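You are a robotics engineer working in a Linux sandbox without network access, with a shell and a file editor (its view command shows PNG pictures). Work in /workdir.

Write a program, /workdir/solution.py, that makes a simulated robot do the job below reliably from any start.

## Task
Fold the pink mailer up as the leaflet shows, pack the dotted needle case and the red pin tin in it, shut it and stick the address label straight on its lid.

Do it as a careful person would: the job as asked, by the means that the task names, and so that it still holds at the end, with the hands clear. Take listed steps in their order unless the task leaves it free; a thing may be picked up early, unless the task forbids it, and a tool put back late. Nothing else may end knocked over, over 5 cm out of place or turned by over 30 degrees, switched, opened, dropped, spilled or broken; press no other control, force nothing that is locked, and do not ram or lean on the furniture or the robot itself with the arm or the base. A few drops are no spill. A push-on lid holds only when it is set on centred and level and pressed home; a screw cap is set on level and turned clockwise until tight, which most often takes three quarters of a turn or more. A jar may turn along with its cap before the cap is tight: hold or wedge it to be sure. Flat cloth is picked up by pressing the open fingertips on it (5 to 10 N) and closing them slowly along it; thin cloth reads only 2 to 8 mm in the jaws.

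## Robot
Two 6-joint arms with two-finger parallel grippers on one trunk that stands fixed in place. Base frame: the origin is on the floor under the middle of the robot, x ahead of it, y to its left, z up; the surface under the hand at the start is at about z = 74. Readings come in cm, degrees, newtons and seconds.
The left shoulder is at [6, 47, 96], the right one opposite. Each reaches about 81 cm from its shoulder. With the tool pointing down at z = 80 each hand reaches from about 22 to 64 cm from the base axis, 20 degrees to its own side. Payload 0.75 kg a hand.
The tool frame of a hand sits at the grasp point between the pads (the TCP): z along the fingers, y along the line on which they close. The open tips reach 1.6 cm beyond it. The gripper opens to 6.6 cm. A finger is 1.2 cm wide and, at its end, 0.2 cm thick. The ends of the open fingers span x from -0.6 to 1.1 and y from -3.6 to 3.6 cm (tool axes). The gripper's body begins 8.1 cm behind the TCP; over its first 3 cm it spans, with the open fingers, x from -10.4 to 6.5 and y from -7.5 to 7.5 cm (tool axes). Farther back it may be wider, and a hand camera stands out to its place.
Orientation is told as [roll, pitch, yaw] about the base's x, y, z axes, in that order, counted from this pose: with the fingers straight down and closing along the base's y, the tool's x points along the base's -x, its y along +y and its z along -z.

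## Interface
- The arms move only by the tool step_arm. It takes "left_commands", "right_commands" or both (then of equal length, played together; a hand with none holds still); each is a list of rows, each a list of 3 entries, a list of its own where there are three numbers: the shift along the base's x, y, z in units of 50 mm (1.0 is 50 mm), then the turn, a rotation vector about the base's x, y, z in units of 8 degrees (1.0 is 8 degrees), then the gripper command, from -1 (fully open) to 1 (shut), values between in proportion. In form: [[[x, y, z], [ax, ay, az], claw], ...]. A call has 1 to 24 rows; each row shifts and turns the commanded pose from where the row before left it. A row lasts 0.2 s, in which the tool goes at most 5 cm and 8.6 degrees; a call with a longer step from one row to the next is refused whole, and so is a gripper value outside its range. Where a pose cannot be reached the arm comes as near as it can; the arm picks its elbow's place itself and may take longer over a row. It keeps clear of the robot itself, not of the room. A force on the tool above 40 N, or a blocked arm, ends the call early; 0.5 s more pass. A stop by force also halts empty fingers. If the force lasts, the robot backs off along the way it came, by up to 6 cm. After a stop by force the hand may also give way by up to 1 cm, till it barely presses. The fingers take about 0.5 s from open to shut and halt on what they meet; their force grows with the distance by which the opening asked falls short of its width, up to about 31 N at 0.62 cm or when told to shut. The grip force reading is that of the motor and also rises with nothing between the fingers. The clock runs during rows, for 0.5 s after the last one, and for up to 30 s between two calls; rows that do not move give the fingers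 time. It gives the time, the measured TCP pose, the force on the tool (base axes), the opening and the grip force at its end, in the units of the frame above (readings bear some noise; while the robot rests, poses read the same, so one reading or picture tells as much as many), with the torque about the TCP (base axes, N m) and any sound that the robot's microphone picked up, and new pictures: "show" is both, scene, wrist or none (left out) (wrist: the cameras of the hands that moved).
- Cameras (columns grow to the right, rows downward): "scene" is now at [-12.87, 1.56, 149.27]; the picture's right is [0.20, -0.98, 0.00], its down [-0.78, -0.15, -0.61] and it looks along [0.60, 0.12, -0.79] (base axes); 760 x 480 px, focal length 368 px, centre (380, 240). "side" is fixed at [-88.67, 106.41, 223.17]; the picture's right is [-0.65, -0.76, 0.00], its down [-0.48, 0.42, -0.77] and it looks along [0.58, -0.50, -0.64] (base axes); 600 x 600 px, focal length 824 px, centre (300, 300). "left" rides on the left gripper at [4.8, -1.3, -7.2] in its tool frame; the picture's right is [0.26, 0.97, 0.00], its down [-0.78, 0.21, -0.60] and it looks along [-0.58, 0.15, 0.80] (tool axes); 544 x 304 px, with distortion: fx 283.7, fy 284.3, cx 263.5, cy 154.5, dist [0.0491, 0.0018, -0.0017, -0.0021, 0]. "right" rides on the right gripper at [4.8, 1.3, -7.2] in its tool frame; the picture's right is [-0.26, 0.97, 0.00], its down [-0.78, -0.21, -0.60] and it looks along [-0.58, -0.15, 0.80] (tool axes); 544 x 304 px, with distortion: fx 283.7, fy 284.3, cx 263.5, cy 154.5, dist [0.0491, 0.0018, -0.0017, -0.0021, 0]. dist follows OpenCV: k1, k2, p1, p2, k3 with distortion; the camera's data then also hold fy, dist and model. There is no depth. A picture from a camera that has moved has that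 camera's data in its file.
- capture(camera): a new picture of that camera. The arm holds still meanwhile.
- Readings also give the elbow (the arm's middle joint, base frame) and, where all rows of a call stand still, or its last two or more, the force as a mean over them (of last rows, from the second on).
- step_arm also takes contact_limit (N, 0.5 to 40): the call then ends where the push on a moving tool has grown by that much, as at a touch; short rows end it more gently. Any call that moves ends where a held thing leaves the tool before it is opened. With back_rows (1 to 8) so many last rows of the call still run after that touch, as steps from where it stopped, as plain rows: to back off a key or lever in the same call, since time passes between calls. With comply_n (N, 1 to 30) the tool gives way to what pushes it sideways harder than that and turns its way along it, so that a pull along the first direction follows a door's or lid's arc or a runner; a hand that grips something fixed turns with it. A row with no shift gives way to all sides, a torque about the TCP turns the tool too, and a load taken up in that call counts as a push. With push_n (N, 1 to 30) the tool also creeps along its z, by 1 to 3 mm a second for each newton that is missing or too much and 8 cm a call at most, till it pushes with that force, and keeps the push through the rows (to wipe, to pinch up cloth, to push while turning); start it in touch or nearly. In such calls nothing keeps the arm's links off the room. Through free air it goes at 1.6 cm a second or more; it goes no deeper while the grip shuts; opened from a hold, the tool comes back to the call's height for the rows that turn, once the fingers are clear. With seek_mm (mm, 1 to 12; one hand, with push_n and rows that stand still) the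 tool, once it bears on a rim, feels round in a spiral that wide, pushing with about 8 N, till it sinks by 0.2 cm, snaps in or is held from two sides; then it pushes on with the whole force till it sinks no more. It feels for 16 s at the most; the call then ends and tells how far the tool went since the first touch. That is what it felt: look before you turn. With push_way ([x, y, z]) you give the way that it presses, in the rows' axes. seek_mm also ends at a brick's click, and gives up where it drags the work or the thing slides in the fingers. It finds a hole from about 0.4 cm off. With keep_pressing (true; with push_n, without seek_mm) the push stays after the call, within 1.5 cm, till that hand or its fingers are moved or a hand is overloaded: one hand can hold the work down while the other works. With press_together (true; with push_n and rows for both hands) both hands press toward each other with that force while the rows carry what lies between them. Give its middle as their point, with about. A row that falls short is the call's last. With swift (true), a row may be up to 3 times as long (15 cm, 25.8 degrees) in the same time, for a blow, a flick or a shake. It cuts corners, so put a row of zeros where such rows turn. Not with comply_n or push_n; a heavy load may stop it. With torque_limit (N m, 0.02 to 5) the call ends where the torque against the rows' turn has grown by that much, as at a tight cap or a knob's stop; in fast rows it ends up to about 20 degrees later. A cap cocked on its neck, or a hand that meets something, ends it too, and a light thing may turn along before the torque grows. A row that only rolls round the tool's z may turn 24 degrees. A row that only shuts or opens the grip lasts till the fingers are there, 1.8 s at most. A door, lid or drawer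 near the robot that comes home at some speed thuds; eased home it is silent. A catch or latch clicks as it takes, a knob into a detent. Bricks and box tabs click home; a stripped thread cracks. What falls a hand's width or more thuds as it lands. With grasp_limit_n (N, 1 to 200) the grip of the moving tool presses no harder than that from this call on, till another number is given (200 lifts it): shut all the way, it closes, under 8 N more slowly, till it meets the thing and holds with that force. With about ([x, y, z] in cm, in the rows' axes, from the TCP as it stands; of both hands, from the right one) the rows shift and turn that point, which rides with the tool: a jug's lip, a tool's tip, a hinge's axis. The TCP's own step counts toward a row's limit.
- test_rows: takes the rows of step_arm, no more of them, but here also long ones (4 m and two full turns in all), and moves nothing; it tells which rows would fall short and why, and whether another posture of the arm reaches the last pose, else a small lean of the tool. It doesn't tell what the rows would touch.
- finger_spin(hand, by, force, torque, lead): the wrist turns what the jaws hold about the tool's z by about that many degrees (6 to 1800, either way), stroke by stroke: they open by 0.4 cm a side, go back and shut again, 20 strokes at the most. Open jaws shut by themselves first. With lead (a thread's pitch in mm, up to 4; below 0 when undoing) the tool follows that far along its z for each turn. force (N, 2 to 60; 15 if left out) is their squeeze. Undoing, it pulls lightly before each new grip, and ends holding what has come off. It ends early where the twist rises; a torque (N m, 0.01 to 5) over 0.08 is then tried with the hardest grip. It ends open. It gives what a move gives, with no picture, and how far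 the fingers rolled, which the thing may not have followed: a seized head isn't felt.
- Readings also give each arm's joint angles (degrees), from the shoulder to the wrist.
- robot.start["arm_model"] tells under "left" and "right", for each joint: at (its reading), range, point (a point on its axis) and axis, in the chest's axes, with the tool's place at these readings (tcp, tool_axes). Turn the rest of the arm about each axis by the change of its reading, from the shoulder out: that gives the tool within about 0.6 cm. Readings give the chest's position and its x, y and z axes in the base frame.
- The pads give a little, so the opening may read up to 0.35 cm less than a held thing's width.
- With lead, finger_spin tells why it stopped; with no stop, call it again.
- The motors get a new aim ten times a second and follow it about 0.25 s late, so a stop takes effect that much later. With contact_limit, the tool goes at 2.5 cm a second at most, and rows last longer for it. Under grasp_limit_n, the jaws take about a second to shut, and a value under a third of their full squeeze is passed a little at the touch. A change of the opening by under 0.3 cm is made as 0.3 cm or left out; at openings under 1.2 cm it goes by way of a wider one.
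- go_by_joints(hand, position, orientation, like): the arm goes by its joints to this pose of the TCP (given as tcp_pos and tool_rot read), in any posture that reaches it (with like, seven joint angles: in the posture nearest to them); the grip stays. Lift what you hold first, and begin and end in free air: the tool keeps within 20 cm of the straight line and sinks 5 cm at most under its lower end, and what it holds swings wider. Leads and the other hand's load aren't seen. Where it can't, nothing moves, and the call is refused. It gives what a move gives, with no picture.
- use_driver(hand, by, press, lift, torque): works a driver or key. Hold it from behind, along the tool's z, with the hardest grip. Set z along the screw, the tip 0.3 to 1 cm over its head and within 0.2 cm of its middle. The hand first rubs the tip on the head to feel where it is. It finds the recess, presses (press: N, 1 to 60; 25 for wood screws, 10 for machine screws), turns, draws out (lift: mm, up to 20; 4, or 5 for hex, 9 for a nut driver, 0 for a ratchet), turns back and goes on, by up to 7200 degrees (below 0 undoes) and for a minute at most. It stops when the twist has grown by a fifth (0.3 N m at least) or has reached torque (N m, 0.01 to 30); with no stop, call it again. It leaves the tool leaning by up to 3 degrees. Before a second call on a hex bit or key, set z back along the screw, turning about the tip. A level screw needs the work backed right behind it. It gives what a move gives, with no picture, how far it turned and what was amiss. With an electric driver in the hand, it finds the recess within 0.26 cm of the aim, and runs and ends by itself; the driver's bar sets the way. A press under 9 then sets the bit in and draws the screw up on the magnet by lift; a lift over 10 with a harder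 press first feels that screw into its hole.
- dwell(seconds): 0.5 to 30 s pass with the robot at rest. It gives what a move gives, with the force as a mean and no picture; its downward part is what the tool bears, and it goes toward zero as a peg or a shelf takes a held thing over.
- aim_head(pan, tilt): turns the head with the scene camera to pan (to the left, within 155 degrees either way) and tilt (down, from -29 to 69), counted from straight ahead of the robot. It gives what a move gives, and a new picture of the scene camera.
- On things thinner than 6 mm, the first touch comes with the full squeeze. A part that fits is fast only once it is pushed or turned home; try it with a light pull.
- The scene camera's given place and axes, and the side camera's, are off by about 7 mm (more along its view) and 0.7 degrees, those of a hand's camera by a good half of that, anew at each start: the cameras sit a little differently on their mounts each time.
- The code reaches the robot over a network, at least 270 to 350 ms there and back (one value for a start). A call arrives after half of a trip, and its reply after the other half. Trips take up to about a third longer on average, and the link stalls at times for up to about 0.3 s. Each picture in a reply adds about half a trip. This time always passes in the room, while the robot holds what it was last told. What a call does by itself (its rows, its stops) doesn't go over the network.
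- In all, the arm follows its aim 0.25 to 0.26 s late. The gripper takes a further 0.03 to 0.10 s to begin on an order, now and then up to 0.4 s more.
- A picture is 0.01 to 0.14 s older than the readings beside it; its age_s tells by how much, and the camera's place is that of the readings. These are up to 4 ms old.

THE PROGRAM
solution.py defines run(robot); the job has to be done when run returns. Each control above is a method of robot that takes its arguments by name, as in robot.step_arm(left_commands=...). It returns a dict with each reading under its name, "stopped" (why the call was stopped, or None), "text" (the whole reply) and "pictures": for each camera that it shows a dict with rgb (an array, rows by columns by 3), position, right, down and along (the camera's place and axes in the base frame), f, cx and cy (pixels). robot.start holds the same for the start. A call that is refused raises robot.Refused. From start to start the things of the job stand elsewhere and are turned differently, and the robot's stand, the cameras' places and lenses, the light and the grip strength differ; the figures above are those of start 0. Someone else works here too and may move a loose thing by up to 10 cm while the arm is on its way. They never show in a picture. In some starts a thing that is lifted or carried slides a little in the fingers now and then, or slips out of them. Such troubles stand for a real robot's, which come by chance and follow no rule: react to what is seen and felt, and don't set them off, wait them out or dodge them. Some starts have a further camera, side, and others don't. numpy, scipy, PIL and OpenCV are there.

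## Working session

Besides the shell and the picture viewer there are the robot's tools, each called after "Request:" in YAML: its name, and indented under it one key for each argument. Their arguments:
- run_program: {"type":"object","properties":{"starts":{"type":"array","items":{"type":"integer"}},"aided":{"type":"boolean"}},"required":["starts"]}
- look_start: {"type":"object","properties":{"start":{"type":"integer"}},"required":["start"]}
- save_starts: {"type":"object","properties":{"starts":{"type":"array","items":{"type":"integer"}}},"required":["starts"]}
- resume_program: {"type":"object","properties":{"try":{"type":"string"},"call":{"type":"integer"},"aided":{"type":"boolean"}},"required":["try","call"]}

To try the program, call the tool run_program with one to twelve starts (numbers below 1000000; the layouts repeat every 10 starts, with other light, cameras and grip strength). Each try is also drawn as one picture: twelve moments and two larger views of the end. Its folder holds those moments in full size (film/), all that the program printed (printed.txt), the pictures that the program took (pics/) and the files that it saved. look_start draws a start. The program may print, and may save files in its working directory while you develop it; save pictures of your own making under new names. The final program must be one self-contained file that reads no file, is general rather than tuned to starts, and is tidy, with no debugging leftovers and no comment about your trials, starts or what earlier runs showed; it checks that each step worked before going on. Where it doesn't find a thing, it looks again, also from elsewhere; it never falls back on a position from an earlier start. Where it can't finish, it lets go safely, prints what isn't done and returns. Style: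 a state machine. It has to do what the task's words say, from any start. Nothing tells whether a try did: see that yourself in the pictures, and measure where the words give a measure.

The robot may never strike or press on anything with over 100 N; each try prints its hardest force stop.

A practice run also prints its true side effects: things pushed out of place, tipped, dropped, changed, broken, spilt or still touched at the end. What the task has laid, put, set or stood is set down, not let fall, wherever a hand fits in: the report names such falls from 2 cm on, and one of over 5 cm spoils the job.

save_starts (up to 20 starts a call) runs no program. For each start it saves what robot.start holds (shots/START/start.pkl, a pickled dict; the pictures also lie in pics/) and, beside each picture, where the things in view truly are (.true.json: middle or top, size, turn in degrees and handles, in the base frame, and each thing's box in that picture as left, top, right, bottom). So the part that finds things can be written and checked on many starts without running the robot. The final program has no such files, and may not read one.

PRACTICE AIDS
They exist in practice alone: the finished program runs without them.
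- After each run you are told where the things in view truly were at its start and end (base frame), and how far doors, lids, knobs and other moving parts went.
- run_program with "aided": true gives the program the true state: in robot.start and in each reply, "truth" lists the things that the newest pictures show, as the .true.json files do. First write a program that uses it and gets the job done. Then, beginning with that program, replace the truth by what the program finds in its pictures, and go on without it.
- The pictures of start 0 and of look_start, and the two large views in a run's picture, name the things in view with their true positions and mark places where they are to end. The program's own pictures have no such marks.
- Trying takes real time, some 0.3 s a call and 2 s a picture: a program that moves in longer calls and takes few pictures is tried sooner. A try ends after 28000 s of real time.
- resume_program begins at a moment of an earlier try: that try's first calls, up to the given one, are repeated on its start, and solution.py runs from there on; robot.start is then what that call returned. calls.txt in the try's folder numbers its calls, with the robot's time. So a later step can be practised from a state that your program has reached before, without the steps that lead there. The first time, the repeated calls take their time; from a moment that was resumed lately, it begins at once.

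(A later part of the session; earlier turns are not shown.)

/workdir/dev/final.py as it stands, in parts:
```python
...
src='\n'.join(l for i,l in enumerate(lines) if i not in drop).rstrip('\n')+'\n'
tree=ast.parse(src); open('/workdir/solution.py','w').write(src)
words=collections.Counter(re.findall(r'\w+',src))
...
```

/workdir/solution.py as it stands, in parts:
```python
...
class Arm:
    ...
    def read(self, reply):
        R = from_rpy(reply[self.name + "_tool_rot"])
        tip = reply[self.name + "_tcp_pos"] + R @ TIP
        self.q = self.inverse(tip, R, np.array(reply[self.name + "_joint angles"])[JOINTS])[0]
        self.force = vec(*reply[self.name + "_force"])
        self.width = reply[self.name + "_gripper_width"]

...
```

```bash
cd /workdir; for s in 69 74 75; do echo == $s; awk '/^## (crease the right rim|square the right wing)/{f=1;print;next} /^##/{f=0} f' runs/066_start$s/out.txt | grep -v guess | cut -c1-250; done | head -60
```

```text
== 69
## crease the right rim n 196 t 618
   press [ 0.    0.   -7.43] [-6.3  7.7 23. ] | M[37.4, 4.7, 75.0]-88/0 BW=88 FW=88 LBE=89 LFE=89 LIW=85 LOW=90 LWT=94 RIW=16 ROW=41
   on rim [ 0.67  0.35 -0.31] [ 1.2 -4.   6. ] | M[37.4, 4.7, 75.0]-88/0 FW=88 LBE=89 LFE=89 LIW=85 LOW=90 LWT=94 RBE=90 RFE=90 RIW=17 ROW=90 RWT=6
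   press [ -0.07   2.   -10.  ] [ 0.2 -2.7 12.2] | M[37.5, 4.7, 75.0]-88/0 FW=89 LBE=89 LFE=89 LIW=85 LOW=90 LWT=94 RBE=90 RFE=90 RIW=17 ROW=90 RWT=5
   broken [ 0.66  0.44 -0.15] [ -1.2 -12.7  19.7] | M[37.5, 4.7, 75.0]-88/0 FW=89 LBE=89 LFE=89 LIW=85 LOW=90 LWT=94 RBE=94 RFE=93 RIW=17 ROW=91 RWT=12
   press [ -0.07   2.   -20.75] [ -3.  -10.5  26.9] | M[37.5, 4.7, 75.0]-88/0 FW=89 LBE=89 LFE=89 LIW=85 LOW=90 LWT=94 RBE=95 RFE=95 RIW=17 ROW=91 RWT=14
   creased [0.71 0.48 0.27] [ -3.5 -10.2  27.7] | M[37.5, 4.7, 75.0]-88/0 FW=89 LBE=89 LFE=89 LIW=85 LOW=90 LWT=94 RBE=95 RFE=95 RIW=17 ROW=91 RWT=14
look 0.93 | M[37.5, 4.7, 75.0]-88/0 LBE=89 LFE=89 LIW=85 LOW=90 LWT=94 RFE=85 RIW=16 ROW=51
     n 207 t 648 [37.57  4.73 74.94] -88.4 {'front': 89, 'back': 90, 'lid': -7, 'Ro': 51, 'Rr': 3, 'Ri': 14, 'Rfe': 83, 'Rbe': 84, 'Lo': 89, 'Lr': 78, 'Li': 101, 'Lfe': 90, 'Lbe': 90}
## crease the right rim n 207 t 648
   press [ 0.    0.   -7.43] [-3.6  5.9 20. ] | M[37.4, 4.7, 75.0]-89/0 BW=89 FW=89 LBE=89 LFE=89 LIW=85 LOW=90 LWT=94 RIW=16 ROW=50
   on rim [-0.12  0.09  0.16] [-0.8 -1.7  9.9] | M[37.5, 4.7, 75.0]-89/0 FW=89 LBE=89 LFE=89 LIW=85 LOW=90 LWT=94 RBE=90 RFE=90 RIW=30 ROW=90 RWT=21
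   press [-0.06  2.   -7.07] [ 1.3  0.  11.2] | M[37.5, 4.7, 75.0]-89/0 FW=89 LBE=89 LFE=89 LIW=85 LOW=90 LWT=94 RBE=90 RFE=90 RIW=30 ROW=90 RWT=26
   broken [-0.33  0.06 -0.36] [ 3.4 -3.1  9. ] | M[37.5, 4.7, 75.0]-89/0 FW=89 LBE=89 LFE=89 LIW=85 LOW=90 LWT=94 RBE=90 RFE=90 RIW=22 ROW=90 RWT=67
   press [ -0.06   2.   -29.3 ] [ 3.2  2.1 26.7] | M[37.5, 4.7, 75.0]-89/0 FW=89 LBE=89 LFE=89 LIW=85 LOW=90 LWT=94 RBE=89 RFE=89 RIW=16 ROW=88 RWT=99
   creased [-0.04  0.03 -0.45] [ 2.2  1.1 29.7] | M[37.5, 4.7, 75.0]-89/0 FW=89 LBE=89 LFE=89 LIW=85 LOW=90 LWT=94 RBE=89 RFE=89 RIW=16 ROW=88 RWT=99
look 0.96 | M[37.5, 4.7, 75.0]-89/0 LFE=89 LIW=86 LOW=90 LWT=94 RBE=85 RFE=85 RIW=16 ROW=52 RWT=58
     n 219 t 680 [37.5   4.63 74.94] -89.4 {'front': 90, 'back': 90, 'lid': -7, 'Ro': 53, 'Rr': 48, 'Ri': 34, 'Rfe': 84, 'Rbe': 85, 'Lo': 88, 'Lr': 78, 'Li': 101, 'Lfe': 90, 'Lbe': 90}
## square the right wing n 317 t 970
   side held 0.84 [0.2 0.3 8.6] | M[35.5, -1.5, 75.0]-90/0 BW=91 FW=90 LBE=90 LFE=90 LIW=87 LLW=71 LOW=90 LWT=94 L=-15 RLW=71 RWT=92
   wing [ 0.44  0.35 -0.26] [-2.7 -3.1  0.3] 1.28 | M[35.5, -1.5, 75.1]-89/0 FW=90 LBE=90 LFE=90 LIW=87 LLW=71 LOW=90 LWT=94 L=-16 RLW=159 RWT=92 TF=62
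look 0.99 | M[35.5, -1.5, 75.0]-89/0 LBE=89 LFE=89 LIW=86 LLW=71 LOW=90 LWT=93 RFE=89 RIW=87 RLW=91 ROW=90 RWT=92
     n 331 t 1016 [35.38 -1.4  75.11] -89.1 {'front': 90, 'back': 92, 'lid': -16, 'tuck': 64, 'Ro': 89, 'Rr': 76, 'Ri': 101, 'Rfe': 90, 'Rbe': 90, 'Rw': 91, 'Lo': 89, 'Lr': 77, 'Li': 101, 'Lfe': 90, 'Lbe': 90, 'Lw': 71}
== 74
## crease the right rim n 176 t 567
   press [  0.     0.   -13.35] [-2.4  2.9 20.8] | M[34.8, 0.8, 75.0]-95/0 BW=89 FW=89 LBE=89 LFE=89 LIW=85 LOW=90 LWT=94 RIW=18 ROW=41
   on rim [0.2  0.11 0.11] [-0.3 -4.2 11.2] | M[34.8, 0.8, 75.0]-95/0 FW=89 LBE=89 LFE=89 LIW=85 LOW=90 LWT=94 RBE=90 RFE=90 RIW=31 ROW=90 RWT=15
   press [ 0.14  1.99 -4.  ] [-0.3 -4.2 11.2] | M[34.8, 0.8, 75.0]-95/0 FW=89 LBE=89 LFE=89 LIW=85 LOW=90 LWT=94 RBE=90 RFE=90 RIW=31 ROW=90 RWT=15
   broken [-0.28  0.1  -0.3 ] [ 2.9 -4.2  8.7] | M[34.8, 0.8, 75.0]-95/0 FW=89 LBE=89 LFE=89 LIW=85 LOW=90 LWT=94 RBE=90 RFE=90 RIW=26 ROW=90 RWT=59
   press [  0.14   1.99 -30.  ] [ 4.4  3.7 26.6] | M[34.8, 0.8, 75.0]-95/0 FW=89 LBE=89 LFE=89 LIW=85 LOW=90 LWT=94 RBE=89 RFE=89 RIW=16 ROW=88 RWT=98
   creased [-0.03  0.   -0.43] [ 2.2  1.1 30.2] | M[34.8, 0.8, 75.0]-95/0 FW=89 LBE=89 LFE=89 LIW=85 LOW=90 LWT=94 RBE=89 RFE=89 RIW=16 ROW=88 RWT=99
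look 0.98 | M[34.8, 0.8, 75.0]-95/0 LFE=89 LIW=85 LOW=90 LWT=94 RBE=85 RFE=85 RIW=17 ROW=50 RWT=57
     n 188 t 600 [34.23  0.9  75.06] -95.2 {'front': 89, 'back': 90, 'Ro': 51, 'Rr': 48, 'Ri': 34, 'Rfe': 82, 'Rbe': 83, 'Lo': 89, 'Lr': 78, 'Li': 101, 'Lfe': 90, 'Lbe': 90, 'Lw': -3}
## square the right wing n 291 t 908
   side held 0.89 [ 1.  -0.2  7.4] | M[35.8, -1.7, 75.0]-91/0 BW=91 FW=90 LBE=90 LFE=90 LIW=88 LLW=70 LOW=90 LWT=92 RLW=71 RWT=93
   wing [ 1.8   1.73 -0.04] [-1.2 -9.1  3.4] 1.32 | M[36.6, -1.4, 75.4]-87/3 FW=90 LBE=90 LFE=90 LIW=88 LLW=70 LOW=90 LWT=92 L=-20 RBE=89 RLW=103 RWT=93
look 0.99 | M[36.3, -1.5, 75.0]-89/0 LBE=89 LFE=89 LIW=88 LLW=70 LOW=90 LWT=91 RFE=89 RIW=87 RLW=72 ROW=90 RWT=93
     n 305 t 955 [35.82 -1.31 75.05] -89.1 {'front': 89, 'back': 92, 'lid': -15, 'tuck': 64, 'Ro': 90, 'Rr': 77, 'Ri': 101, 'Rfe': 90, 'Rbe': 90, 'Rw': 72, 'Lo': 90, 'Lr': 76, 'Li': 101, 'Lfe': 90, 'Lbe': 90, 'Lw': 69}
## square the right wing n 305 t 955
   side held 0.89 [-1.5  1.1  7.4] | M[36.3, -1.5, 75.0]-90/0 BW=91 FW=90 LBE=90 LFE=90 LIW=89 LLW=70 LOW=90 LWT=91 RLW=72 RWT=93
   wing [ 0.39  0.39 -0.3 ] [-0.7 -2.6  0.4] 1.12 | M[36.3, -1.5, 75.1]-90/0 FW=90 LBE=90 LFE=90 LIW=89 LLW=70 LOW=90 LWT=91 L=-15 RLW=163 RWT=93 TF=61
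look 0.99 | M[36.4, -1.5, 75.0]-90/0 LBE=89 LFE=89 LIW=89 LLW=70 LOW=90 LWT=90 RFE=89 RIW=87 RLW=94 ROW=90 RWT=93
     n 319 t 1002 [35.91 -1.31 75.05] -89.8 {'front': 89, 'back': 92, 'lid': -16, 'tuck': 64, 'Ro': 90, 'Rr': 77, 'Ri': 101, 'Rfe': 90, 'Rbe': 90, 'Rw': 96, 'Lo': 90, 'Lr': 76, 'Li': 101, 'Lfe': 90, 'Lbe': 90, 'Lw': 69}
== 75
## crease the right rim n 207 t 653
   press [  0.     0.   -15.92] [-2.7  2.  21.1] | M[36.1, 0.7, 75.0]-95/0 BW=89 FW=89 LBE=89 LFE=89 LIW=85 LOW=90 LWT=94 RFE=84 RIW=23 ROW=40
   on rim [-0.08 -0.06  0.12] [-0.9 -0.5  9.2] | M[36.1, 0.7, 75.0]-95/0 FW=89 LBE=89 LFE=89 LIW=85 LOW=90 LWT=94 RBE=90 RFE=90 RIW=42 ROW=90 RWT=14
   press [  0.16   1.99 -10.38] [ 2.3 -0.2 12.7] | M[36.1, 0.7, 75.0]-95/0 FW=89 LBE=89 LFE=89 LIW=85 LOW=90 LWT=94 RBE=89 RFE=89 RIW=55 ROW=88 RWT=21
   broken [-0.37 -0.12 -0.4 ] [ 4.  -2.2 11.6] | M[36.1, 0.7, 75.0]-95/0 FW=89 LBE=89 LFE=89 LIW=85 LOW=90 LWT=94 RBE=90 RFE=90 RIW=33 ROW=90 RWT=57
   press [  0.16   1.99 -31.48] [ 3.5  1.8 27. ] | M[36.1, 0.7, 75.0]-95/0 FW=89 LBE=89 LFE=89 LIW=85 LOW=90 LWT=94 RBE=89 RFE=89 RIW=19 ROW=87 RWT=95
   creased [-0.07 -0.18 -0.51] [ 3.3  2.3 28. ] | M[36.1, 0.7, 75.0]-95/0 FW=89 LBE=89 LFE=89 LIW=85 LOW=90 LWT=94 RBE=89 RFE=89 RIW=18 ROW=87 RWT=95
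look 0.97 | M[36.1, 0.6, 75.0]-95/0 LFE=89 LIW=85 LOW=90 LWT=94 RBE=85 RFE=85 RIW=25 ROW=50 RWT=55
     n 221 t 688 [36.03  0.62 75.23] -94.9 {'front': 90, 'back': 90, 'Ro': 51, 'Rr': 49, 'Ri': 36, 'Rfe': 83, 'Rbe': 84, 'Lo': 89, 'Lr': 78, 'Li': 101, 'Lfe': 90, 'Lbe': 90, 'Lw': -2}
## square the right wing n 327 t 1006
   side held 0.9 [ 0.4 -0.1 12.2] | M[35.7, -0.4, 75.0]-92/0 BW=91 FW=90 LBE=90 LFE=90 LIW=88 LLW=71 LOW=90 LWT=92 L=-14 RLW=71 RWT=93
   wing [ 1.64  2.   -0.11] [-1.5 -8.8  3.2] 1.32 | M[36.4, -0.2, 75.5]-88/3 FW=90 LBE=90 LFE=90 LIW=88 LLW=71 LOW=90 LWT=92 L=-22 RBE=89 RLW=104 RWT=93
look 0.99 | M[36.0, -0.2, 75.0]-90/0 LBE=89 LFE=89 LIW=88 LLW=71 LOW=90 LWT=91 RFE=89 RIW=86 RLW=71 ROW=90 RWT=93
     n 341 t 1052 [35.84 -0.18 75.32] -90.3 {'front': 89, 'back': 92, 'lid': -15, 'tuck': 64, 'Ro': 90, 'Rr': 77, 'Ri': 101, 'Rfe': 90, 'Rbe': 90, 'Rw': 71, 'Lo': 90, 'Lr': 78, 'Li': 101, 'Lfe': 90, 'Lbe': 90, 'Lw': 70}
## square the right wing n 341 t 1052
```

```bash
cd /workdir; python3 dev/final.py; sed -n 1,85p solution.py; sed -n '/^PANELS = /,/^class Belief/p' solution.py | head -330
```

```text
2188 lines; longest 130 ; over 130: []
"""Folds a card mailer, packs a needle case and a pin tin in it, shuts it and labels its lid.

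The mailer is modelled as rigid panels on creases. A Kalman filter fits this model to the pictures, and
with it the errors of arms and cameras. Each crease is bent so far that it springs back to where it
belongs. A state machine, at the end of this file, runs the steps and repeats those that did not work.
Lengths are in cm, angles in degrees and forces in newtons.
"""

import copy
import re

import cv2
import numpy as np
from scipy import ndimage
from scipy.optimize import least_squares

HANDS = ("left", "right")
X, Y, Z = np.eye(3)
DOWN = np.diag([-1.0, 1.0, -1.0])       # tool axes at roll = pitch = yaw = 0
TIP = np.array([0.3, 0.0, 1.6])         # middle of the fingertips in the tool frame, cm
GAPE = 6.6                              # widest opening of the jaws, cm
OPEN, SHUT = -1.0, 1.0


# ---------------------------------------------------------------- geometry

def vec(*parts):
    return np.array(parts, float)


def unit(v):
    return np.asarray(v, float) / np.linalg.norm(v)


def turn(rotvec):
    """Rotation matrix of a rotation vector in degrees."""
    return cv2.Rodrigues(np.radians(np.asarray(rotvec, float)))[0]


def rotvec(R):
    """Rotation vector, in degrees, of a rotation matrix."""
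    w = vec(R[2, 1] - R[1, 2], R[0, 2] - R[2, 0], R[1, 0] - R[0, 1]) / 2
    s, c = np.linalg.norm(w), (np.trace(R) - 1) / 2
    if s < 1e-6:
        return np.degrees(w if c > 0 else cv2.Rodrigues(R)[0].ravel())
    return np.degrees(w / s * np.arctan2(s, c))


def from_rpy(rpy):
    return turn(Z * rpy[2]) @ turn(Y * rpy[1]) @ turn(X * rpy[0]) @ DOWN


def aim(z, x):
    """Tool axes with the fingers along z and the hand camera on the side of x."""
    z = unit(z)
    x = unit(x - z * (x @ z))
    return np.column_stack([x, np.cross(z, x), z])


def orthonormal(M):
    U, _, Vt = np.linalg.svd(np.asarray(M, float))
    return U @ Vt


def wrap(angle):
    return (angle + 180) % 360 - 180


def sin(angle):
    return np.sin(np.radians(angle))


def cos(angle):
    return np.cos(np.radians(angle))


def jaws(width):
    """Gripper command for an opening in cm."""
    return float(np.clip(1 - 2 * width / GAPE, -1, 1))


# -------------------------------------------------------------------- arms

JOINTS = [0, 1, 3, 4, 5, 6]                             # the joints that move
PLAY = vec(0.14, 0.78, 0.43, 0.2, 0.2, 0.16)            # lag by friction, degrees
PANELS = blank_panels()
NAMES = list(PANELS)
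CREASES = NAMES[1:]


def inside_outline(outline, point):
    return cv2.pointPolygonTest(np.float32(outline), (float(point[0]), float(point[1])), False) > 0


def edge_samples():
    """Points along all panel edges: panel, place, outward normal, and if it is a cut."""
    rows = []
    for k, name in enumerate(NAMES):
        outline = np.array(PANELS[name][3], float)
        kin = [p[3] for other, p in PANELS.items() if name == p[0] or other == PANELS[name][0]]
        for a, b in zip(outline, np.roll(outline, -1, axis=0)):
            length = np.linalg.norm(b - a)
            normal = vec(b[1] - a[1], a[0] - b[0]) / length
            normal *= -1 if inside_outline(outline, (a + b) / 2 + 0.05 * normal) else 1
            for along in np.linspace(0.3, length - 0.3, int(length / 0.45)) if length > 1 else ():
                point = a + (b - a) * along / length
                rows.append((k, *point, 0, *normal, 0, not any(inside_outline(o, point + 0.05 * normal) for o in kin)))
    rows = np.array(rows, float)
    return rows[:, 0].astype(int), rows[:, 1:4], rows[:, 4:7], rows[:, 7] > 0


def panel_chart():
    """Which panel lies at each point of the flat blank, 20 cells to the cm."""
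    chart = np.full((760, 840), -1, np.int16)
    for k, name in enumerate(NAMES):
        cv2.fillPoly(chart, [np.round((np.array(PANELS[name][3]) + (21, 12)) * 20).astype(np.int32)], k)
    return chart


EDGE_PANEL, EDGE_POINT, EDGE_NORMAL, EDGE_CUT = edge_samples()
CHART = panel_chart()
RIMS = {name: np.concatenate([np.linspace((*a, 0), (*b, 0), 5) for a, b in zip(outline, outline[1:] + outline[:1])])
        for name, (_, _, _, outline) in PANELS.items()}


class Mailer:
    """The mailer in one shape: place and yaw of its base, and its crease angles."""

    def __init__(self, place, yaw, angles):
        self.place, self.yaw, self.angle = np.array(place, float), float(yaw), dict(zip(CREASES, angles))
        self.R = turn(Z * yaw)
        self.u, self.v = self.R[:, 0], self.R[:, 1]
        self.frames, self.hinges, self.chains = {"base": (self.R, self.place)}, {}, {"base": []}
        for name in CREASES:
            parent, point, out, _ = PANELS[name]
            (R, t), point, axis = self.frames[parent], vec(*point, 0), np.cross(vec(*out, 0), Z)
            Q = turn(axis * self.angle[name])
            self.frames[name] = R @ Q, t + R @ (point - Q @ point)
            self.hinges[name] = R @ point + t, R @ axis
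            self.chains[name] = self.chains[parent] + [name]

    def bent(self, angles):
        return Mailer(self.place, self.yaw, [angles.get(name, self.angle[name]) for name in CREASES])

    def at(self, u, v, z=0.0, panel="base"):
        """Where a point given in card coordinates is."""
        R, t = self.frames[panel]
        return R @ vec(u, v, z) + t

    def way(self, u, v, z):
        """A direction given in the base's axes."""
        return self.R @ vec(u, v, z)

    def local(self, point):
        return (point - self.place) @ self.R

    def edges(self):
        """Edge samples in the room: place, outward normal, normal of the face."""
        R = np.array([self.frames[name][0] for name in NAMES])[EDGE_PANEL]
        t = np.array([self.frames[name][1] for name in NAMES])[EDGE_PANEL]
        return np.einsum("nij,nj->ni", R, EDGE_POINT) + t, np.einsum("nij,nj->ni", R, EDGE_NORMAL), R[:, :, 2]

    def cast(self, origin, rays):
        """How far along each ray the first panel lies (inf for none), and which it is."""
        depth, panel = np.full(rays.shape[:-1], np.inf), np.full(rays.shape[:-1], -1)
        for k, name in enumerate(NAMES):
            R, t = self.frames[name]
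            start, way = (origin - t) @ R, rays @ R
            far = (np.copysign(SKIN, start[2]) - start[2]) / np.where(np.abs(way[..., 2]) < 1e-6, 1e-6, way[..., 2])
            column = np.clip((start[0] + far * way[..., 0] + 21) * 20 + 0.5, 0, 839).astype(int)
            row = np.clip((start[1] + far * way[..., 1] + 12) * 20 + 0.5, 0, 759).astype(int)
            hit = (CHART[row, column] == k) & (far > 0) & (far < depth)
            depth[hit], panel[hit] = far[hit], k
        return depth, panel


# ------------------------------------------------------------------- sight

# What the open fingers cover in the left hand's picture; the right is its mirror image.
FINGER_MASK = ([(-20, 50), (186, 52), (186, 112), (82, 310), (-20, 310)],
               [(334, 142), (352, 96), (550, 190), (550, 310), (366, 310)])

# Parts of the state that the pictures correct.
JOINT = {"left": np.arange(0, 6), "right": np.arange(12, 18)}
MOUNT = {"left": np.arange(6, 12), "right": np.arange(18, 24), "scene": np.arange(24, 30)}
SHAKE = {"left": np.arange(30, 36), "right": np.arange(36, 42), "scene": np.arange(42, 48)}
POSE, ANGLES = np.arange(48, 52), 52 + np.arange(len(CREASES))
CREASE = dict(zip(CREASES, ANGLES))
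FITS = 0.72                             # share of the mailer's edges that a picture must confirm


def pinkness(rgb):
    """High on pink card; about zero on grey, white, wood and strong red."""
    r, g, b = cv2.GaussianBlur(np.float32(rgb), (0, 0), 0.9).transpose(2, 0, 1)
    return np.clip(r - g - 1.5 * np.clip(g - b - 0.06 * r, 0, None) - 4 * np.clip(0.52 * r - g, 0, None), 0, None)


def lookup(image, pixels):
    flat = np.float32(pixels).reshape(-1, 2)
    return ndimage.map_coordinates(image, flat.T[::-1], order=1, mode="nearest").reshape(pixels.shape[:-1])


class View:
    """A picture, with the camera's pose as read and as corrected."""

    def __init__(self, name, picture, arm=None):
        self.name, self.arm, self.rgb = name, arm, np.asarray(picture["rgb"])
        self.focal = vec(picture["f"], picture.get("fy", picture["f"]))
        self.middle = vec(picture["cx"], picture["cy"])
        self.dist = np.array(picture.get("dist", np.zeros(5)), float)
        self.size = vec(*self.rgb.shape[1::-1])
        self.place = vec(*picture["position"])
        self.R = orthonormal([picture["right"], picture["down"], picture["along"]]).T
        self.q = None if arm is None else arm.q.copy()
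        tip, R = (np.zeros(3), np.eye(3)) if arm is None else arm.forward(self.q)[:2]
        self.mount = (self.place - tip) @ R, R.T @ self.R
        self.clear = np.zeros(self.rgb.shape[:2], np.float32)
        self.clear[3:-3, 3:-3] = 1
        for outline in FINGER_MASK if arm else ():
            mirrored = [(x if arm.side > 0 else 530 - x, y) for x, y in outline]
            cv2.fillPoly(self.clear, [np.int32([(-50 if x < 0 else 600 if x > 530 else x, y) for x, y in mirrored])], 0)
        pink = pinkness(self.rgb)
        strong = pink[pink > 24]
        self.pink = np.clip(pink / (np.median(strong) if strong.size > 500 else 50), 0, 1.3)
        self.cell = 4 if arm else 2
        self.card = cv2.resize((2 * np.clip(2 * self.pink - 0.4, 0, 1) - 1) * self.clear,
                               tuple(np.int32(self.size // self.cell)), interpolation=cv2.INTER_AREA)

    def correct(self, state):
        """Puts the camera where the state says that it truly was."""
        if self.arm is None:
            self.tip, self.tool = np.zeros(3), np.eye(3)
        else:
            self.tip, self.tool, self.jacobian = self.arm.forward(self.q + state[JOINT[self.name]])
        error = state[MOUNT[self.name]] + state[SHAKE[self.name]]
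        self.place = self.tip + self.tool @ (self.mount[0] + error[:3])
        self.R = self.tool @ turn(error[3:]) @ self.mount[1]

    def within(self, origin, axes):
        """The same picture with places counted in another frame."""
        twin = copy.copy(self)
        twin.place, twin.R = (self.place - origin) @ axes, axes.T @ self.R
        return twin

    def project(self, points):
        seen = (points - self.place) @ self.R
        x, y = np.moveaxis(seen[..., :2] / np.maximum(seen[..., 2:], 1e-2), -1, 0)
        k1, k2, p1, p2, _ = self.dist
        r2 = np.minimum(x * x + y * y, 4)
        k = 1 + r2 * (k1 + r2 * k2)
        return np.stack([x * k + 2 * p1 * x * y + p2 * (r2 + 2 * x * x),
                         y * k + 2 * p2 * x * y + p1 * (r2 + 2 * y * y)], -1) * self.focal + self.middle

    def rays(self, pixels):
        plain = (np.asarray(pixels, float) - self.middle) / self.focal
        plain = cv2.undistortPoints(plain.reshape(-1, 1, 2), np.eye(3), self.dist).reshape(plain.shape)
        rays = np.concatenate([plain, np.ones_like(plain[..., :1])], -1) @ self.R.T
        return rays / np.linalg.norm(rays, axis=-1, keepdims=True)

    def on_plane(self, pixels, height):
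        rays = self.rays(pixels)
        return self.place + rays * (height - self.place[2]) / np.minimum(rays[..., 2:], -1e-3)

    def outline(self, box, panels=None):
        """The mailer's edges that should show: samples, places, pixels and normals in the picture."""
        points, out, face = box.edges()
        index = np.arange(len(points)) if panels is None else np.flatnonzero(np.isin(EDGE_PANEL, panels))
        points, out, face = points[index], out[index], face[index]
        sight = points - self.place
        sight /= np.linalg.norm(sight, axis=1, keepdims=True)
        facing = (face * sight).sum(1)
        points = points - SKIN * np.sign(facing)[:, None] * face + 0.1 * ~EDGE_CUT[index, None] * out
        pixels = self.project(points)
        along = self.project(points + 0.05 * np.cross(face, out)) - pixels
        normals = along[:, ::-1] * (1, -1) / (np.linalg.norm(along, axis=1, keepdims=True) + 1e-9)
        normals *= np.sign(((self.project(points + 0.05 * out) - pixels) * normals).sum(1))[:, None]
        good = (lookup(self.clear, pixels) > 0.9) & (np.abs(facing) > 0.2) & ((points - self.place) @ self.R[:, 2] > 4)
        if not good.any():
            return index[good], points[good], pixels[good], normals[good]
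        index, points, pixels, normals, out, sight = (a[good] for a in (index, points, pixels, normals, out, sight))
        _, panel = box.cast(self.place, self.rays(pixels + np.multiply.outer([-2.5, 3], normals)))
        band = EDGE_CUT[index] & ((out * sight).sum(1) < -0.3) & (self.arm is not None)
        good = (panel[0] == EDGE_PANEL[index]) & ((panel[1] < 0) | band)
        return index[good], points[good], pixels[good], normals[good]

    def steps(self, pixels, normals, shifts):
        """By how much the pink falls off across each edge, at these shifts along its normal."""
        at = pixels[:, None] + normals[:, None] * np.asarray(shifts, float)[:, None]
        before, after = (lookup(self.pink, at + normals[:, None] * d) for d in (-1.25, 1.25))
        return (before - after) * (before > 0.3) * (lookup(self.clear, at) > 0.9)

    def agreement(self, box, panels=None):
        """Of the edges that should show: how many do, and how many there are."""
        _, _, pixels, normals = self.outline(box, panels)
        return int((self.steps(pixels, normals, (-2, -1, 0, 1, 2)).max(1) > 0.15).sum()), len(pixels)

    def silhouette(self, box, names=NAMES):
        image = np.zeros_like(self.card)
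        for name in names:
            R, t = box.frames[name]
            points = RIMS[name] @ R.T + t
            points = points[(points - self.place) @ self.R[:, 2] > 1]
            if len(points) > 2:
                pixels = np.clip((self.project(points) + 0.5) / self.cell - 0.5, -2000, 2000)
                cv2.fillPoly(image, [np.int32(pixels * 8)], 1, shift=3)
        return image

    def match(self, box, reach):
        """The shift in pixels, up to reach, at which the mailer covers the pink best, and its score."""
        shape, pad = self.silhouette(box), int(reach / self.cell)
        ring = cv2.dilate(shape, np.ones((9, 9))) - shape
        score = cv2.matchTemplate(np.pad(self.card, pad), shape - ring, cv2.TM_CCORR) / max((shape + ring).sum(), 1)
        row, column = np.unravel_index(score.argmax(), score.shape)
        return vec(column - pad, row - pad) * self.cell, float(score.max())


class Belief:
```

```bash
cd /workdir; sed -n '/def take_flap/,/def drag_by_front/p' solution.py; grep -n "def sigma\|\.sigma(\|\.radius\|\.whole\|self\.views\|truth\|open(\|pickle\|start [0-9]" solution.py | head -30; python3 - <<'E'
import re
s=open('/workdir/solution.py').read()
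print([m.start() for m in re.finditer(r'\n\n\n\n',s)], len(re.findall(r'\n\n\n    ',s)), [l for l in s.split('\n') if l!=l.rstrip()])
for m in re.finditer(r'\n\n\n    ',s): print(repr(s[m.start()-60:m.end()+40]))
E
python3 -m pyflakes solution.py 2>&1 | head
```

```text
    def take_flap(self, arm, name, aside, R):
        """Takes a raised flap between the jaws, turning it nearly upright."""
        box, holder, out, ways = self.box, self.other(arm), outward(self.box, name), []
        for k, width in zip(np.linspace(0, 1, 6), (4.5, 4.5, 3.5, 2.5, 1.7, 1.2)):
            angle = box.angle[name] + k * (76 - box.angle[name])
            bent = box.bent({name: angle - 36 * k, ("rim", name[1]): 12 * k, ("outer", name[1]): 24 * k}
                            if name[0] == "inner" else {name: angle})
            ways.append(Way(under_edge(bent, name, aside, R, width, out, 2.2) - 0.15 * out, R, jaws(width), rows=3))
        start = ways[0].tip + 1.1 * out
        self.travel({arm: (start - 5 * R[:, 2], R)}, jaws(4.5))
        self.approach({arm: (start, R), holder: self.hold_plan(arm, name, aside, R)}, {arm: jaws(4.5), holder: SHUT}, 5)
        self.press(holder)
        self.go(arm, *ways, free=False)
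        self.grip(arm, SHUT)
        self.leave(holder, back=7)
        self.travel({holder: (holder.aimed[0] + vec(0, 8 * holder.side, 3), holder.aimed[1])})
        self.travel({holder: self.rest_pose(holder)})
        return 0.1 < arm.width < 0.7

    def drag_by_front(self, stops):
365:        cost = cost + 0.25 * np.maximum(thing.radius + 0.5 - np.linalg.norm(cards - thing.place, axis=-1).min(-1), 0)
676:    def sigma(self, name):
758:            return total - min(((angle - self.state[CREASE[name]]) / max(self.sigma(name), 4)) ** 2, 9)
774:            if agree < 0.5 * count - 2 or (self.sigma(name) > 4 and agree < 0.7 * count + 2):
776:                if abs(angle - self.state[CREASE[name]]) > 2 * self.sigma(name):
835:        self.things, self.views = [], []
990:            self.views, best, share = [self.view(arm.name) for arm in self.arms], None, 0.0
995:                found = trial.observe(self.views, (0, -9, 9), 70)
1007:        for view in self.views:
1009:        agree, count = self.belief.agreement(self.views, self.box, [NAMES.index(name)])
1054:            return min([np.linalg.norm(finger - thing.place) - thing.radius for thing in self.things] + [2.5]) - 0.1 * abs(aside)
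1611:        self.radius = length / 2
1615:        self.whole, self.misfit, self.place, self.yaw = free.mean(), np.inf, vec(*middle, level), yaw
1641:               key=lambda thing: thing.misfit + 0.2 * (1 - thing.whole), default=None)
[] 0 []
python3.13: No module named pyflakes
```

```bash
cd /workdir && python3 dev/final.py && wc -l solution.py && md5sum solution.py && python3 -c "import ast;ast.parse(open('solution.py').read())" && head -40 solution.py
```

```text
2188 lines; longest 130 ; over 130: []
2187 solution.py
eb0ba225ec0c7a949cea35dbc6a8eb8a  solution.py
"""Folds a card mailer, packs a needle case and a pin tin in it, shuts it and labels its lid.

The mailer is modelled as rigid panels on creases. A Kalman filter fits this model to the pictures, and
with it the errors of arms and cameras. Each crease is bent so far that it springs back to where it
belongs. A state machine, at the end of this file, runs the steps and repeats those that did not work.
Lengths are in cm, angles in degrees and forces in newtons.
"""

import copy
import re

import cv2
import numpy as np
from scipy import ndimage
from scipy.optimize import least_squares

HANDS = ("left", "right")
X, Y, Z = np.eye(3)
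DOWN = np.diag([-1.0, 1.0, -1.0])       # tool axes at roll = pitch = yaw = 0
TIP = np.array([0.3, 0.0, 1.6])         # middle of the fingertips in the tool frame, cm
GAPE = 6.6                              # widest opening of the jaws, cm
OPEN, SHUT = -1.0, 1.0


# ---------------------------------------------------------------- geometry

def vec(*parts):
    return np.array(parts, float)


def unit(v):
    return np.asarray(v, float) / np.linalg.norm(v)


def turn(rotvec):
    """Rotation matrix of a rotation vector in degrees."""
    return cv2.Rodrigues(np.radians(np.asarray(rotvec, float)))[0]


def rotvec(R):
```

Request:
run_program:
  starts: [80,81,82,83,84,85,86,87,88,89,90,91]
  aided: false

```text
start 80: the program ran to its end; ended at 1182 s after 380 calls; force stops 0; side effects: none; picture: runs/067_start80/film.png
truly, at the start (base frame, cm): pink mailer middle [40.1, -9.2, 75.0], turned 5.0 degrees; dotted needle case middle [56.9, 28.1, 75.7], turned 62.0 degrees; pink mailer inside top [40.1, -8.8, 75.2], turned 5.0 degrees; red pin tin middle [32.0, 26.2, 75.7], turned -23.0 degrees; address label middle [40.8, -29.2, 82.4], turned -91.0 degrees; pink mailer left outer wall middle [29.1, -10.2, 75.0], turned to -0.0 degrees (shut 90.0, open 0.0); pink mailer left front ear middle [30.7, -17.8, 75.0], turned to -0.0 degrees (shut 90.0, open 0.0); pink mailer left wall top middle [26.0, -10.5, 75.0], turned to -0.0 degrees (shut 90.0, open 0.0); pink mailer front wall middle [40.9, -17.0, 75.0], turned to 0.0 degrees (shut 90.0, open 0.0); pink mailer left inner wall middle [23.0, -10.8, 75.0], turned to -0.0 degrees (shut 90.0, open 0.0); pink mailer left back ear middle [29.2, -2.4, 75.0], turned to 0.0 degrees (shut 90.0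, open 0.0); pink mailer back wall middle [39.4, -1.3, 75.0], turned to -0.0 degrees (shut 90.0, open 0.0); black project board middle [41.0, -0.2, 74.4], turned -91.0 degrees; label feeder middle [45.3, -29.3, 78.6], turned -91.0 degrees; pink mailer left lid wing middle [29.5, 5.6, 75.0], turned to 0.0 degrees (shut 90.0, open 0.0); pink mailer right front ear middle [51.0, -15.9, 75.0], turned to -0.0 degrees (shut 90.0, open 0.0)
truly, at the end (base frame, cm): pink mailer middle [35.8, -2.0, 75.0], turned -91.0 degrees; dotted needle case middle [36.6, 1.4, 76.0], turned -1.0 degrees; pink mailer inside top [36.2, -2.0, 75.2], turned -91.0 degrees; red pin tin middle [36.1, -5.0, 76.0], turned -54.0 degrees; address label middle [35.9, -4.4, 80.5], turned -91.0 degrees; label feeder middle [45.4, -29.2, 78.6], turned -91.0 degrees; pink mailer right wall top middle [35.6, -10.0, 80.5], turned to 91.3 degrees (shut 90.0, open 0.0); pink mailer right front ear middle [32.7, -9.9, 77.7], turned to 89.4 degrees (shut 90.0, open 0.0); pink mailer right outer wall middle [35.6, -10.3, 77.8], turned to 89.5 degrees (shut 90.0, open 0.0); pink mailer right inner wall middle [35.6, -9.6, 77.9], turned to 87.9 degrees (shut 90.0, open 0.0); pink mailer right lid wing middle [35.7, -9.1, 78.3], turned to 90.9 degrees (shut 90.0, open 0.0); pink mailer right back ear middle [38.5, -10.0, 77.6], turned to 89.4 degrees (shut 90.0, open 0.0); pink mailer left wall top middle [35.9, 6.1, 80.5], turned to 90.2 degrees (shut 90.0, open 0.0); pink mailer left front ear middle [33.0, 6.1, 77.7], turned to 89.4 degrees (shut 90.0, open 0.0); pink mailer left outer wall middle [35.9, 6.4, 77.8], turned to 89.5 degrees (shut 90.0, open 0.0); pink mailer left inner wall middle [35.9, 5.7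, 77.9], turned to 89.1 degrees (shut 90.0, open 0.0)
truly, parts that move: pink mailer left outer wall turns from 90 (shut) to 0 (open) degrees: -0 at the start, -0.2 to 91 on the way, 89.5 at the end; pink mailer left front ear turns from 90 (shut) to 0 (open) degrees: -0 at the start, -68.5 to 144.2 on the way, 89.4 at the end; pink mailer left wall top turns from 90 (shut) to 0 (open) degrees: -0 at the start, -0 to 95.4 on the way, 90.2 at the end; pink mailer front wall turns from 90 (shut) to 0 (open) degrees: 0 at the start, 0 to 158.1 on the way, 89.1 at the end; pink mailer left inner wall turns from 90 (shut) to 0 (open) degrees: -0 at the start, -0 to 109.9 on the way, 89.1 at the end; pink mailer left back ear turns from 90 (shut) to 0 (open) degrees: 0 at the start, -45.7 to 148.7 on the way, 89.4 at the end; pink mailer back wall turns from 90 (shut) to 0 (open) degrees: -0 at the start, -0.2 to 146.4 on the way, 91.4 at the end; pink mailer left lid wing turns from 90 (shut) to 0 (open) degrees: 0 at the start, -3.1 to 162 on the way, 93.6 at the end
Once more: place the mailer.
Once more: lift the flaps.
The mailer is folded, packed, shut and labelled.

start 81: the program ran to its end; ended at 1198 s after 376 calls; force stops 0; side effects: none; picture: runs/067_start81/film.png
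truly, at the start (base frame, cm): pink mailer middle [34.7, 0.2, 75.0], turned -115.0 degrees; dotted needle case middle [48.3, 31.8, 75.7], turned -90.0 degrees; pink mailer inside top [35.1, 0.1, 75.2], turned -115.0 degrees; red pin tin middle [29.6, 24.2, 75.7], turned 29.0 degrees; address label middle [44.5, -31.7, 82.4], turned -87.0 degrees; pink mailer right outer wall middle [29.9, -9.8, 75.0], turned to 0.0 degrees (shut 90.0, open 0.0); pink mailer right back ear middle [37.3, -12.3, 75.0], turned to 0.0 degrees (shut 90.0, open 0.0); pink mailer right wall top middle [28.6, -12.6, 75.0], turned to -0.0 degrees (shut 90.0, open 0.0); pink mailer right inner wall middle [27.3, -15.3, 75.0], turned to -0.0 degrees (shut 90.0, open 0.0); pink mailer back wall middle [41.8, -3.2, 75.0], turned to -0.0 degrees (shut 90.0, open 0.0); pink mailer right front ear middle [23.3, -5.7, 75.0], turned to -0.0 degrees (shut 90.0, open 0.0); black project board middle [42.4, -2.7, 74.4], turned -87.0 degrees; pink mailer right lid wing middle [44.9, -14.8, 75.0], turned to 0.0 degrees (shut 90.0, open 0.0); pink mailer front wall middle [27.6, 3.6, 75.0], turned to 0.0 degrees (shut 90.0, open 0.0); pink mailer lid middle [48.8, -6.5, 75.0], turned to -0.0 degrees (shut 90.0, open 0.0); pink mailer left inner wall middle [42.1, 15.8, 75.0], turned to -0.0 degrees (shut 90.0, open 0.0)
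truly, at the end (base frame, cm): pink mailer middle [35.3, -1.5, 75.0], turned -91.0 degrees; dotted needle case middle [36.0, 1.8, 76.0], turned 179.0 degrees; pink mailer inside top [35.7, -1.5, 75.2], turned -91.0 degrees; red pin tin middle [35.8, -4.9, 76.0], turned -31.0 degrees; address label middle [35.7, -3.7, 80.5], turned -90.0 degrees; label feeder middle [49.2, -31.4, 78.6], turned -87.0 degrees; pink mailer right wall top middle [35.1, -9.5, 80.5], turned to 90.5 degrees (shut 90.0, open 0.0); pink mailer right front ear middle [32.2, -9.5, 77.7], turned to 89.4 degrees (shut 90.0, open 0.0); pink mailer right outer wall middle [35.1, -9.9, 77.8], turned to 89.5 degrees (shut 90.0, open 0.0); pink mailer right inner wall middle [35.1, -9.2, 77.9], turned to 88.7 degrees (shut 90.0, open 0.0); pink mailer right lid wing middle [35.2, -8.7, 78.3], turned to 91.8 degrees (shut 90.0, open 0.0); pink mailer right back ear middle [38.0, -9.6, 77.6], turned to 89.4 degrees (shut 90.0, open 0.0); pink mailer left wall top middle [35.4, 6.5, 80.5], turned to 94.2 degrees (shut 90.0, open 0.0); pink mailer left front ear middle [32.5, 6.5, 77.7], turned to 89.4 degrees (shut 90.0, open 0.0); pink mailer left outer wall middle [35.4, 6.8, 77.8], turned to 89.5 degrees (shut 90.0, open 0.0); pink mailer left inner wall middle [35.4, 6.1, 77.8], turned to 85.1 degrees (shut 90.0, open 0.0)
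truly, parts that move: pink mailer right outer wall turns from 90 (shut) to 0 (open) degrees: 0 at the start, -0.2 to 90.5 on the way, 89.5 at the end; pink mailer right back ear turns from 90 (shut) to 0 (open) degrees: 0 at the start, -14.4 to 148.9 on the way, 89.4 at the end; pink mailer right wall top turns from 90 (shut) to 0 (open) degrees: -0 at the start, -0 to 94 on the way, 90.5 at the end; pink mailer right inner wall turns from 90 (shut) to 0 (open) degrees: -0 at the start, -0 to 106 on the way, 88.7 at the end; pink mailer back wall turns from 90 (shut) to 0 (open) degrees: -0 at the start, -0.1 to 143.1 on the way, 91.3 at the end; pink mailer right front ear turns from 90 (shut) to 0 (open) degrees: -0 at the start, -55.2 to 144 on the way, 89.4 at the end; pink mailer right lid wing turns from 90 (shut) to 0 (open) degrees: 0 at the start, -2.1 to 161.5 on the way, 91.8 at the end; pink mailer front wall turns from 90 (shut) to 0 (open) degrees: 0 at the start, 0 to 154.1 on the way, 89.1 at the end
Once more: place the mailer.
The mailer is folded, packed, shut and labelled.

start 82: the program ran to its end; ended at 1146 s after 370 calls; force stops 0; side effects: none; picture: runs/067_start82/film.png
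truly, at the start (base frame, cm): pink mailer middle [34.0, 1.7, 75.0], turned -86.0 degrees; dotted needle case middle [49.6, 26.1, 75.7], turned 117.0 degrees; pink mailer inside top [34.4, 1.7, 75.2], turned -86.0 degrees; red pin tin middle [35.7, 30.5, 75.7], turned 91.0 degrees; address label middle [36.1, -26.8, 82.4], turned -92.0 degrees; pink mailer left inner wall middle [32.7, 18.8, 75.0], turned to -0.0 degrees (shut 90.0, open 0.0); pink mailer left wall top middle [33.0, 15.9, 75.0], turned to -0.0 degrees (shut 90.0, open 0.0); pink mailer left outer wall middle [33.2, 12.8, 75.0], turned to 0.0 degrees (shut 90.0, open 0.0); pink mailer left back ear middle [41.0, 12.5, 75.0], turned to 0.0 degrees (shut 90.0, open 0.0); pink mailer left front ear middle [25.5, 11.3, 75.0], turned to -0.0 degrees (shut 90.0, open 0.0); pink mailer left lid wing middle [49.0, 12.0, 75.0], turned to 0.0 degrees (shut 90.0, open 0.0); black project board middle [36.6, 2.2, 74.4], turned -92.0 degrees; pink mailer back wall middle [41.9, 2.3, 75.0], turned to -0.0 degrees (shut 90.0, open 0.0); pink mailer front wall middle [26.2, 1.1, 75.0], turned to 0.0 degrees (shut 90.0, open 0.0); pink mailer right front ear middle [27.0, -9.1, 75.0], turned to -0.0 degrees (shut 90.0, open 0.0); pink mailer right outer wall middle [34.8, -9.4, 75.0], turned to 0.0 degrees (shut 90.0, open 0.0)
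truly, at the end (base frame, cm): pink mailer middle [35.2, -1.0, 75.0], turned -90.0 degrees; dotted needle case middle [36.0, 2.5, 76.0], turned 0.0 degrees; pink mailer inside top [35.6, -1.0, 75.2], turned -90.0 degrees; red pin tin middle [35.7, -4.0, 76.0], turned 59.0 degrees; address label middle [35.6, -3.2, 80.5], turned -90.0 degrees; label feeder middle [40.8, -27.0, 78.6], turned -92.0 degrees; pink mailer right wall top middle [35.2, -9.1, 80.5], turned to 90.4 degrees (shut 90.0, open 0.0); pink mailer right front ear middle [32.2, -9.0, 77.7], turned to 89.4 degrees (shut 90.0, open 0.0); pink mailer right outer wall middle [35.2, -9.4, 77.8], turned to 89.5 degrees (shut 90.0, open 0.0); pink mailer right inner wall middle [35.2, -8.7, 77.9], turned to 88.9 degrees (shut 90.0, open 0.0); pink mailer right lid wing middle [35.2, -8.0, 78.3], turned to 95.4 degrees (shut 90.0, open 0.0); pink mailer right back ear middle [38.0, -9.0, 77.6], turned to 89.4 degrees (shut 90.0, open 0.0); pink mailer left wall top middle [35.2, 7.0, 80.5], turned to 92.5 degrees (shut 90.0, open 0.0); pink mailer left front ear middle [32.2, 7.0, 77.7], turned to 89.4 degrees (shut 90.0, open 0.0); pink mailer left outer wall middle [35.2, 7.3, 77.8], turned to 89.5 degrees (shut 90.0, open 0.0); pink mailer left inner wall middle [35.2, 6.6, 77.9], turned to 86.8 degrees (shut 90.0, open 0.0)
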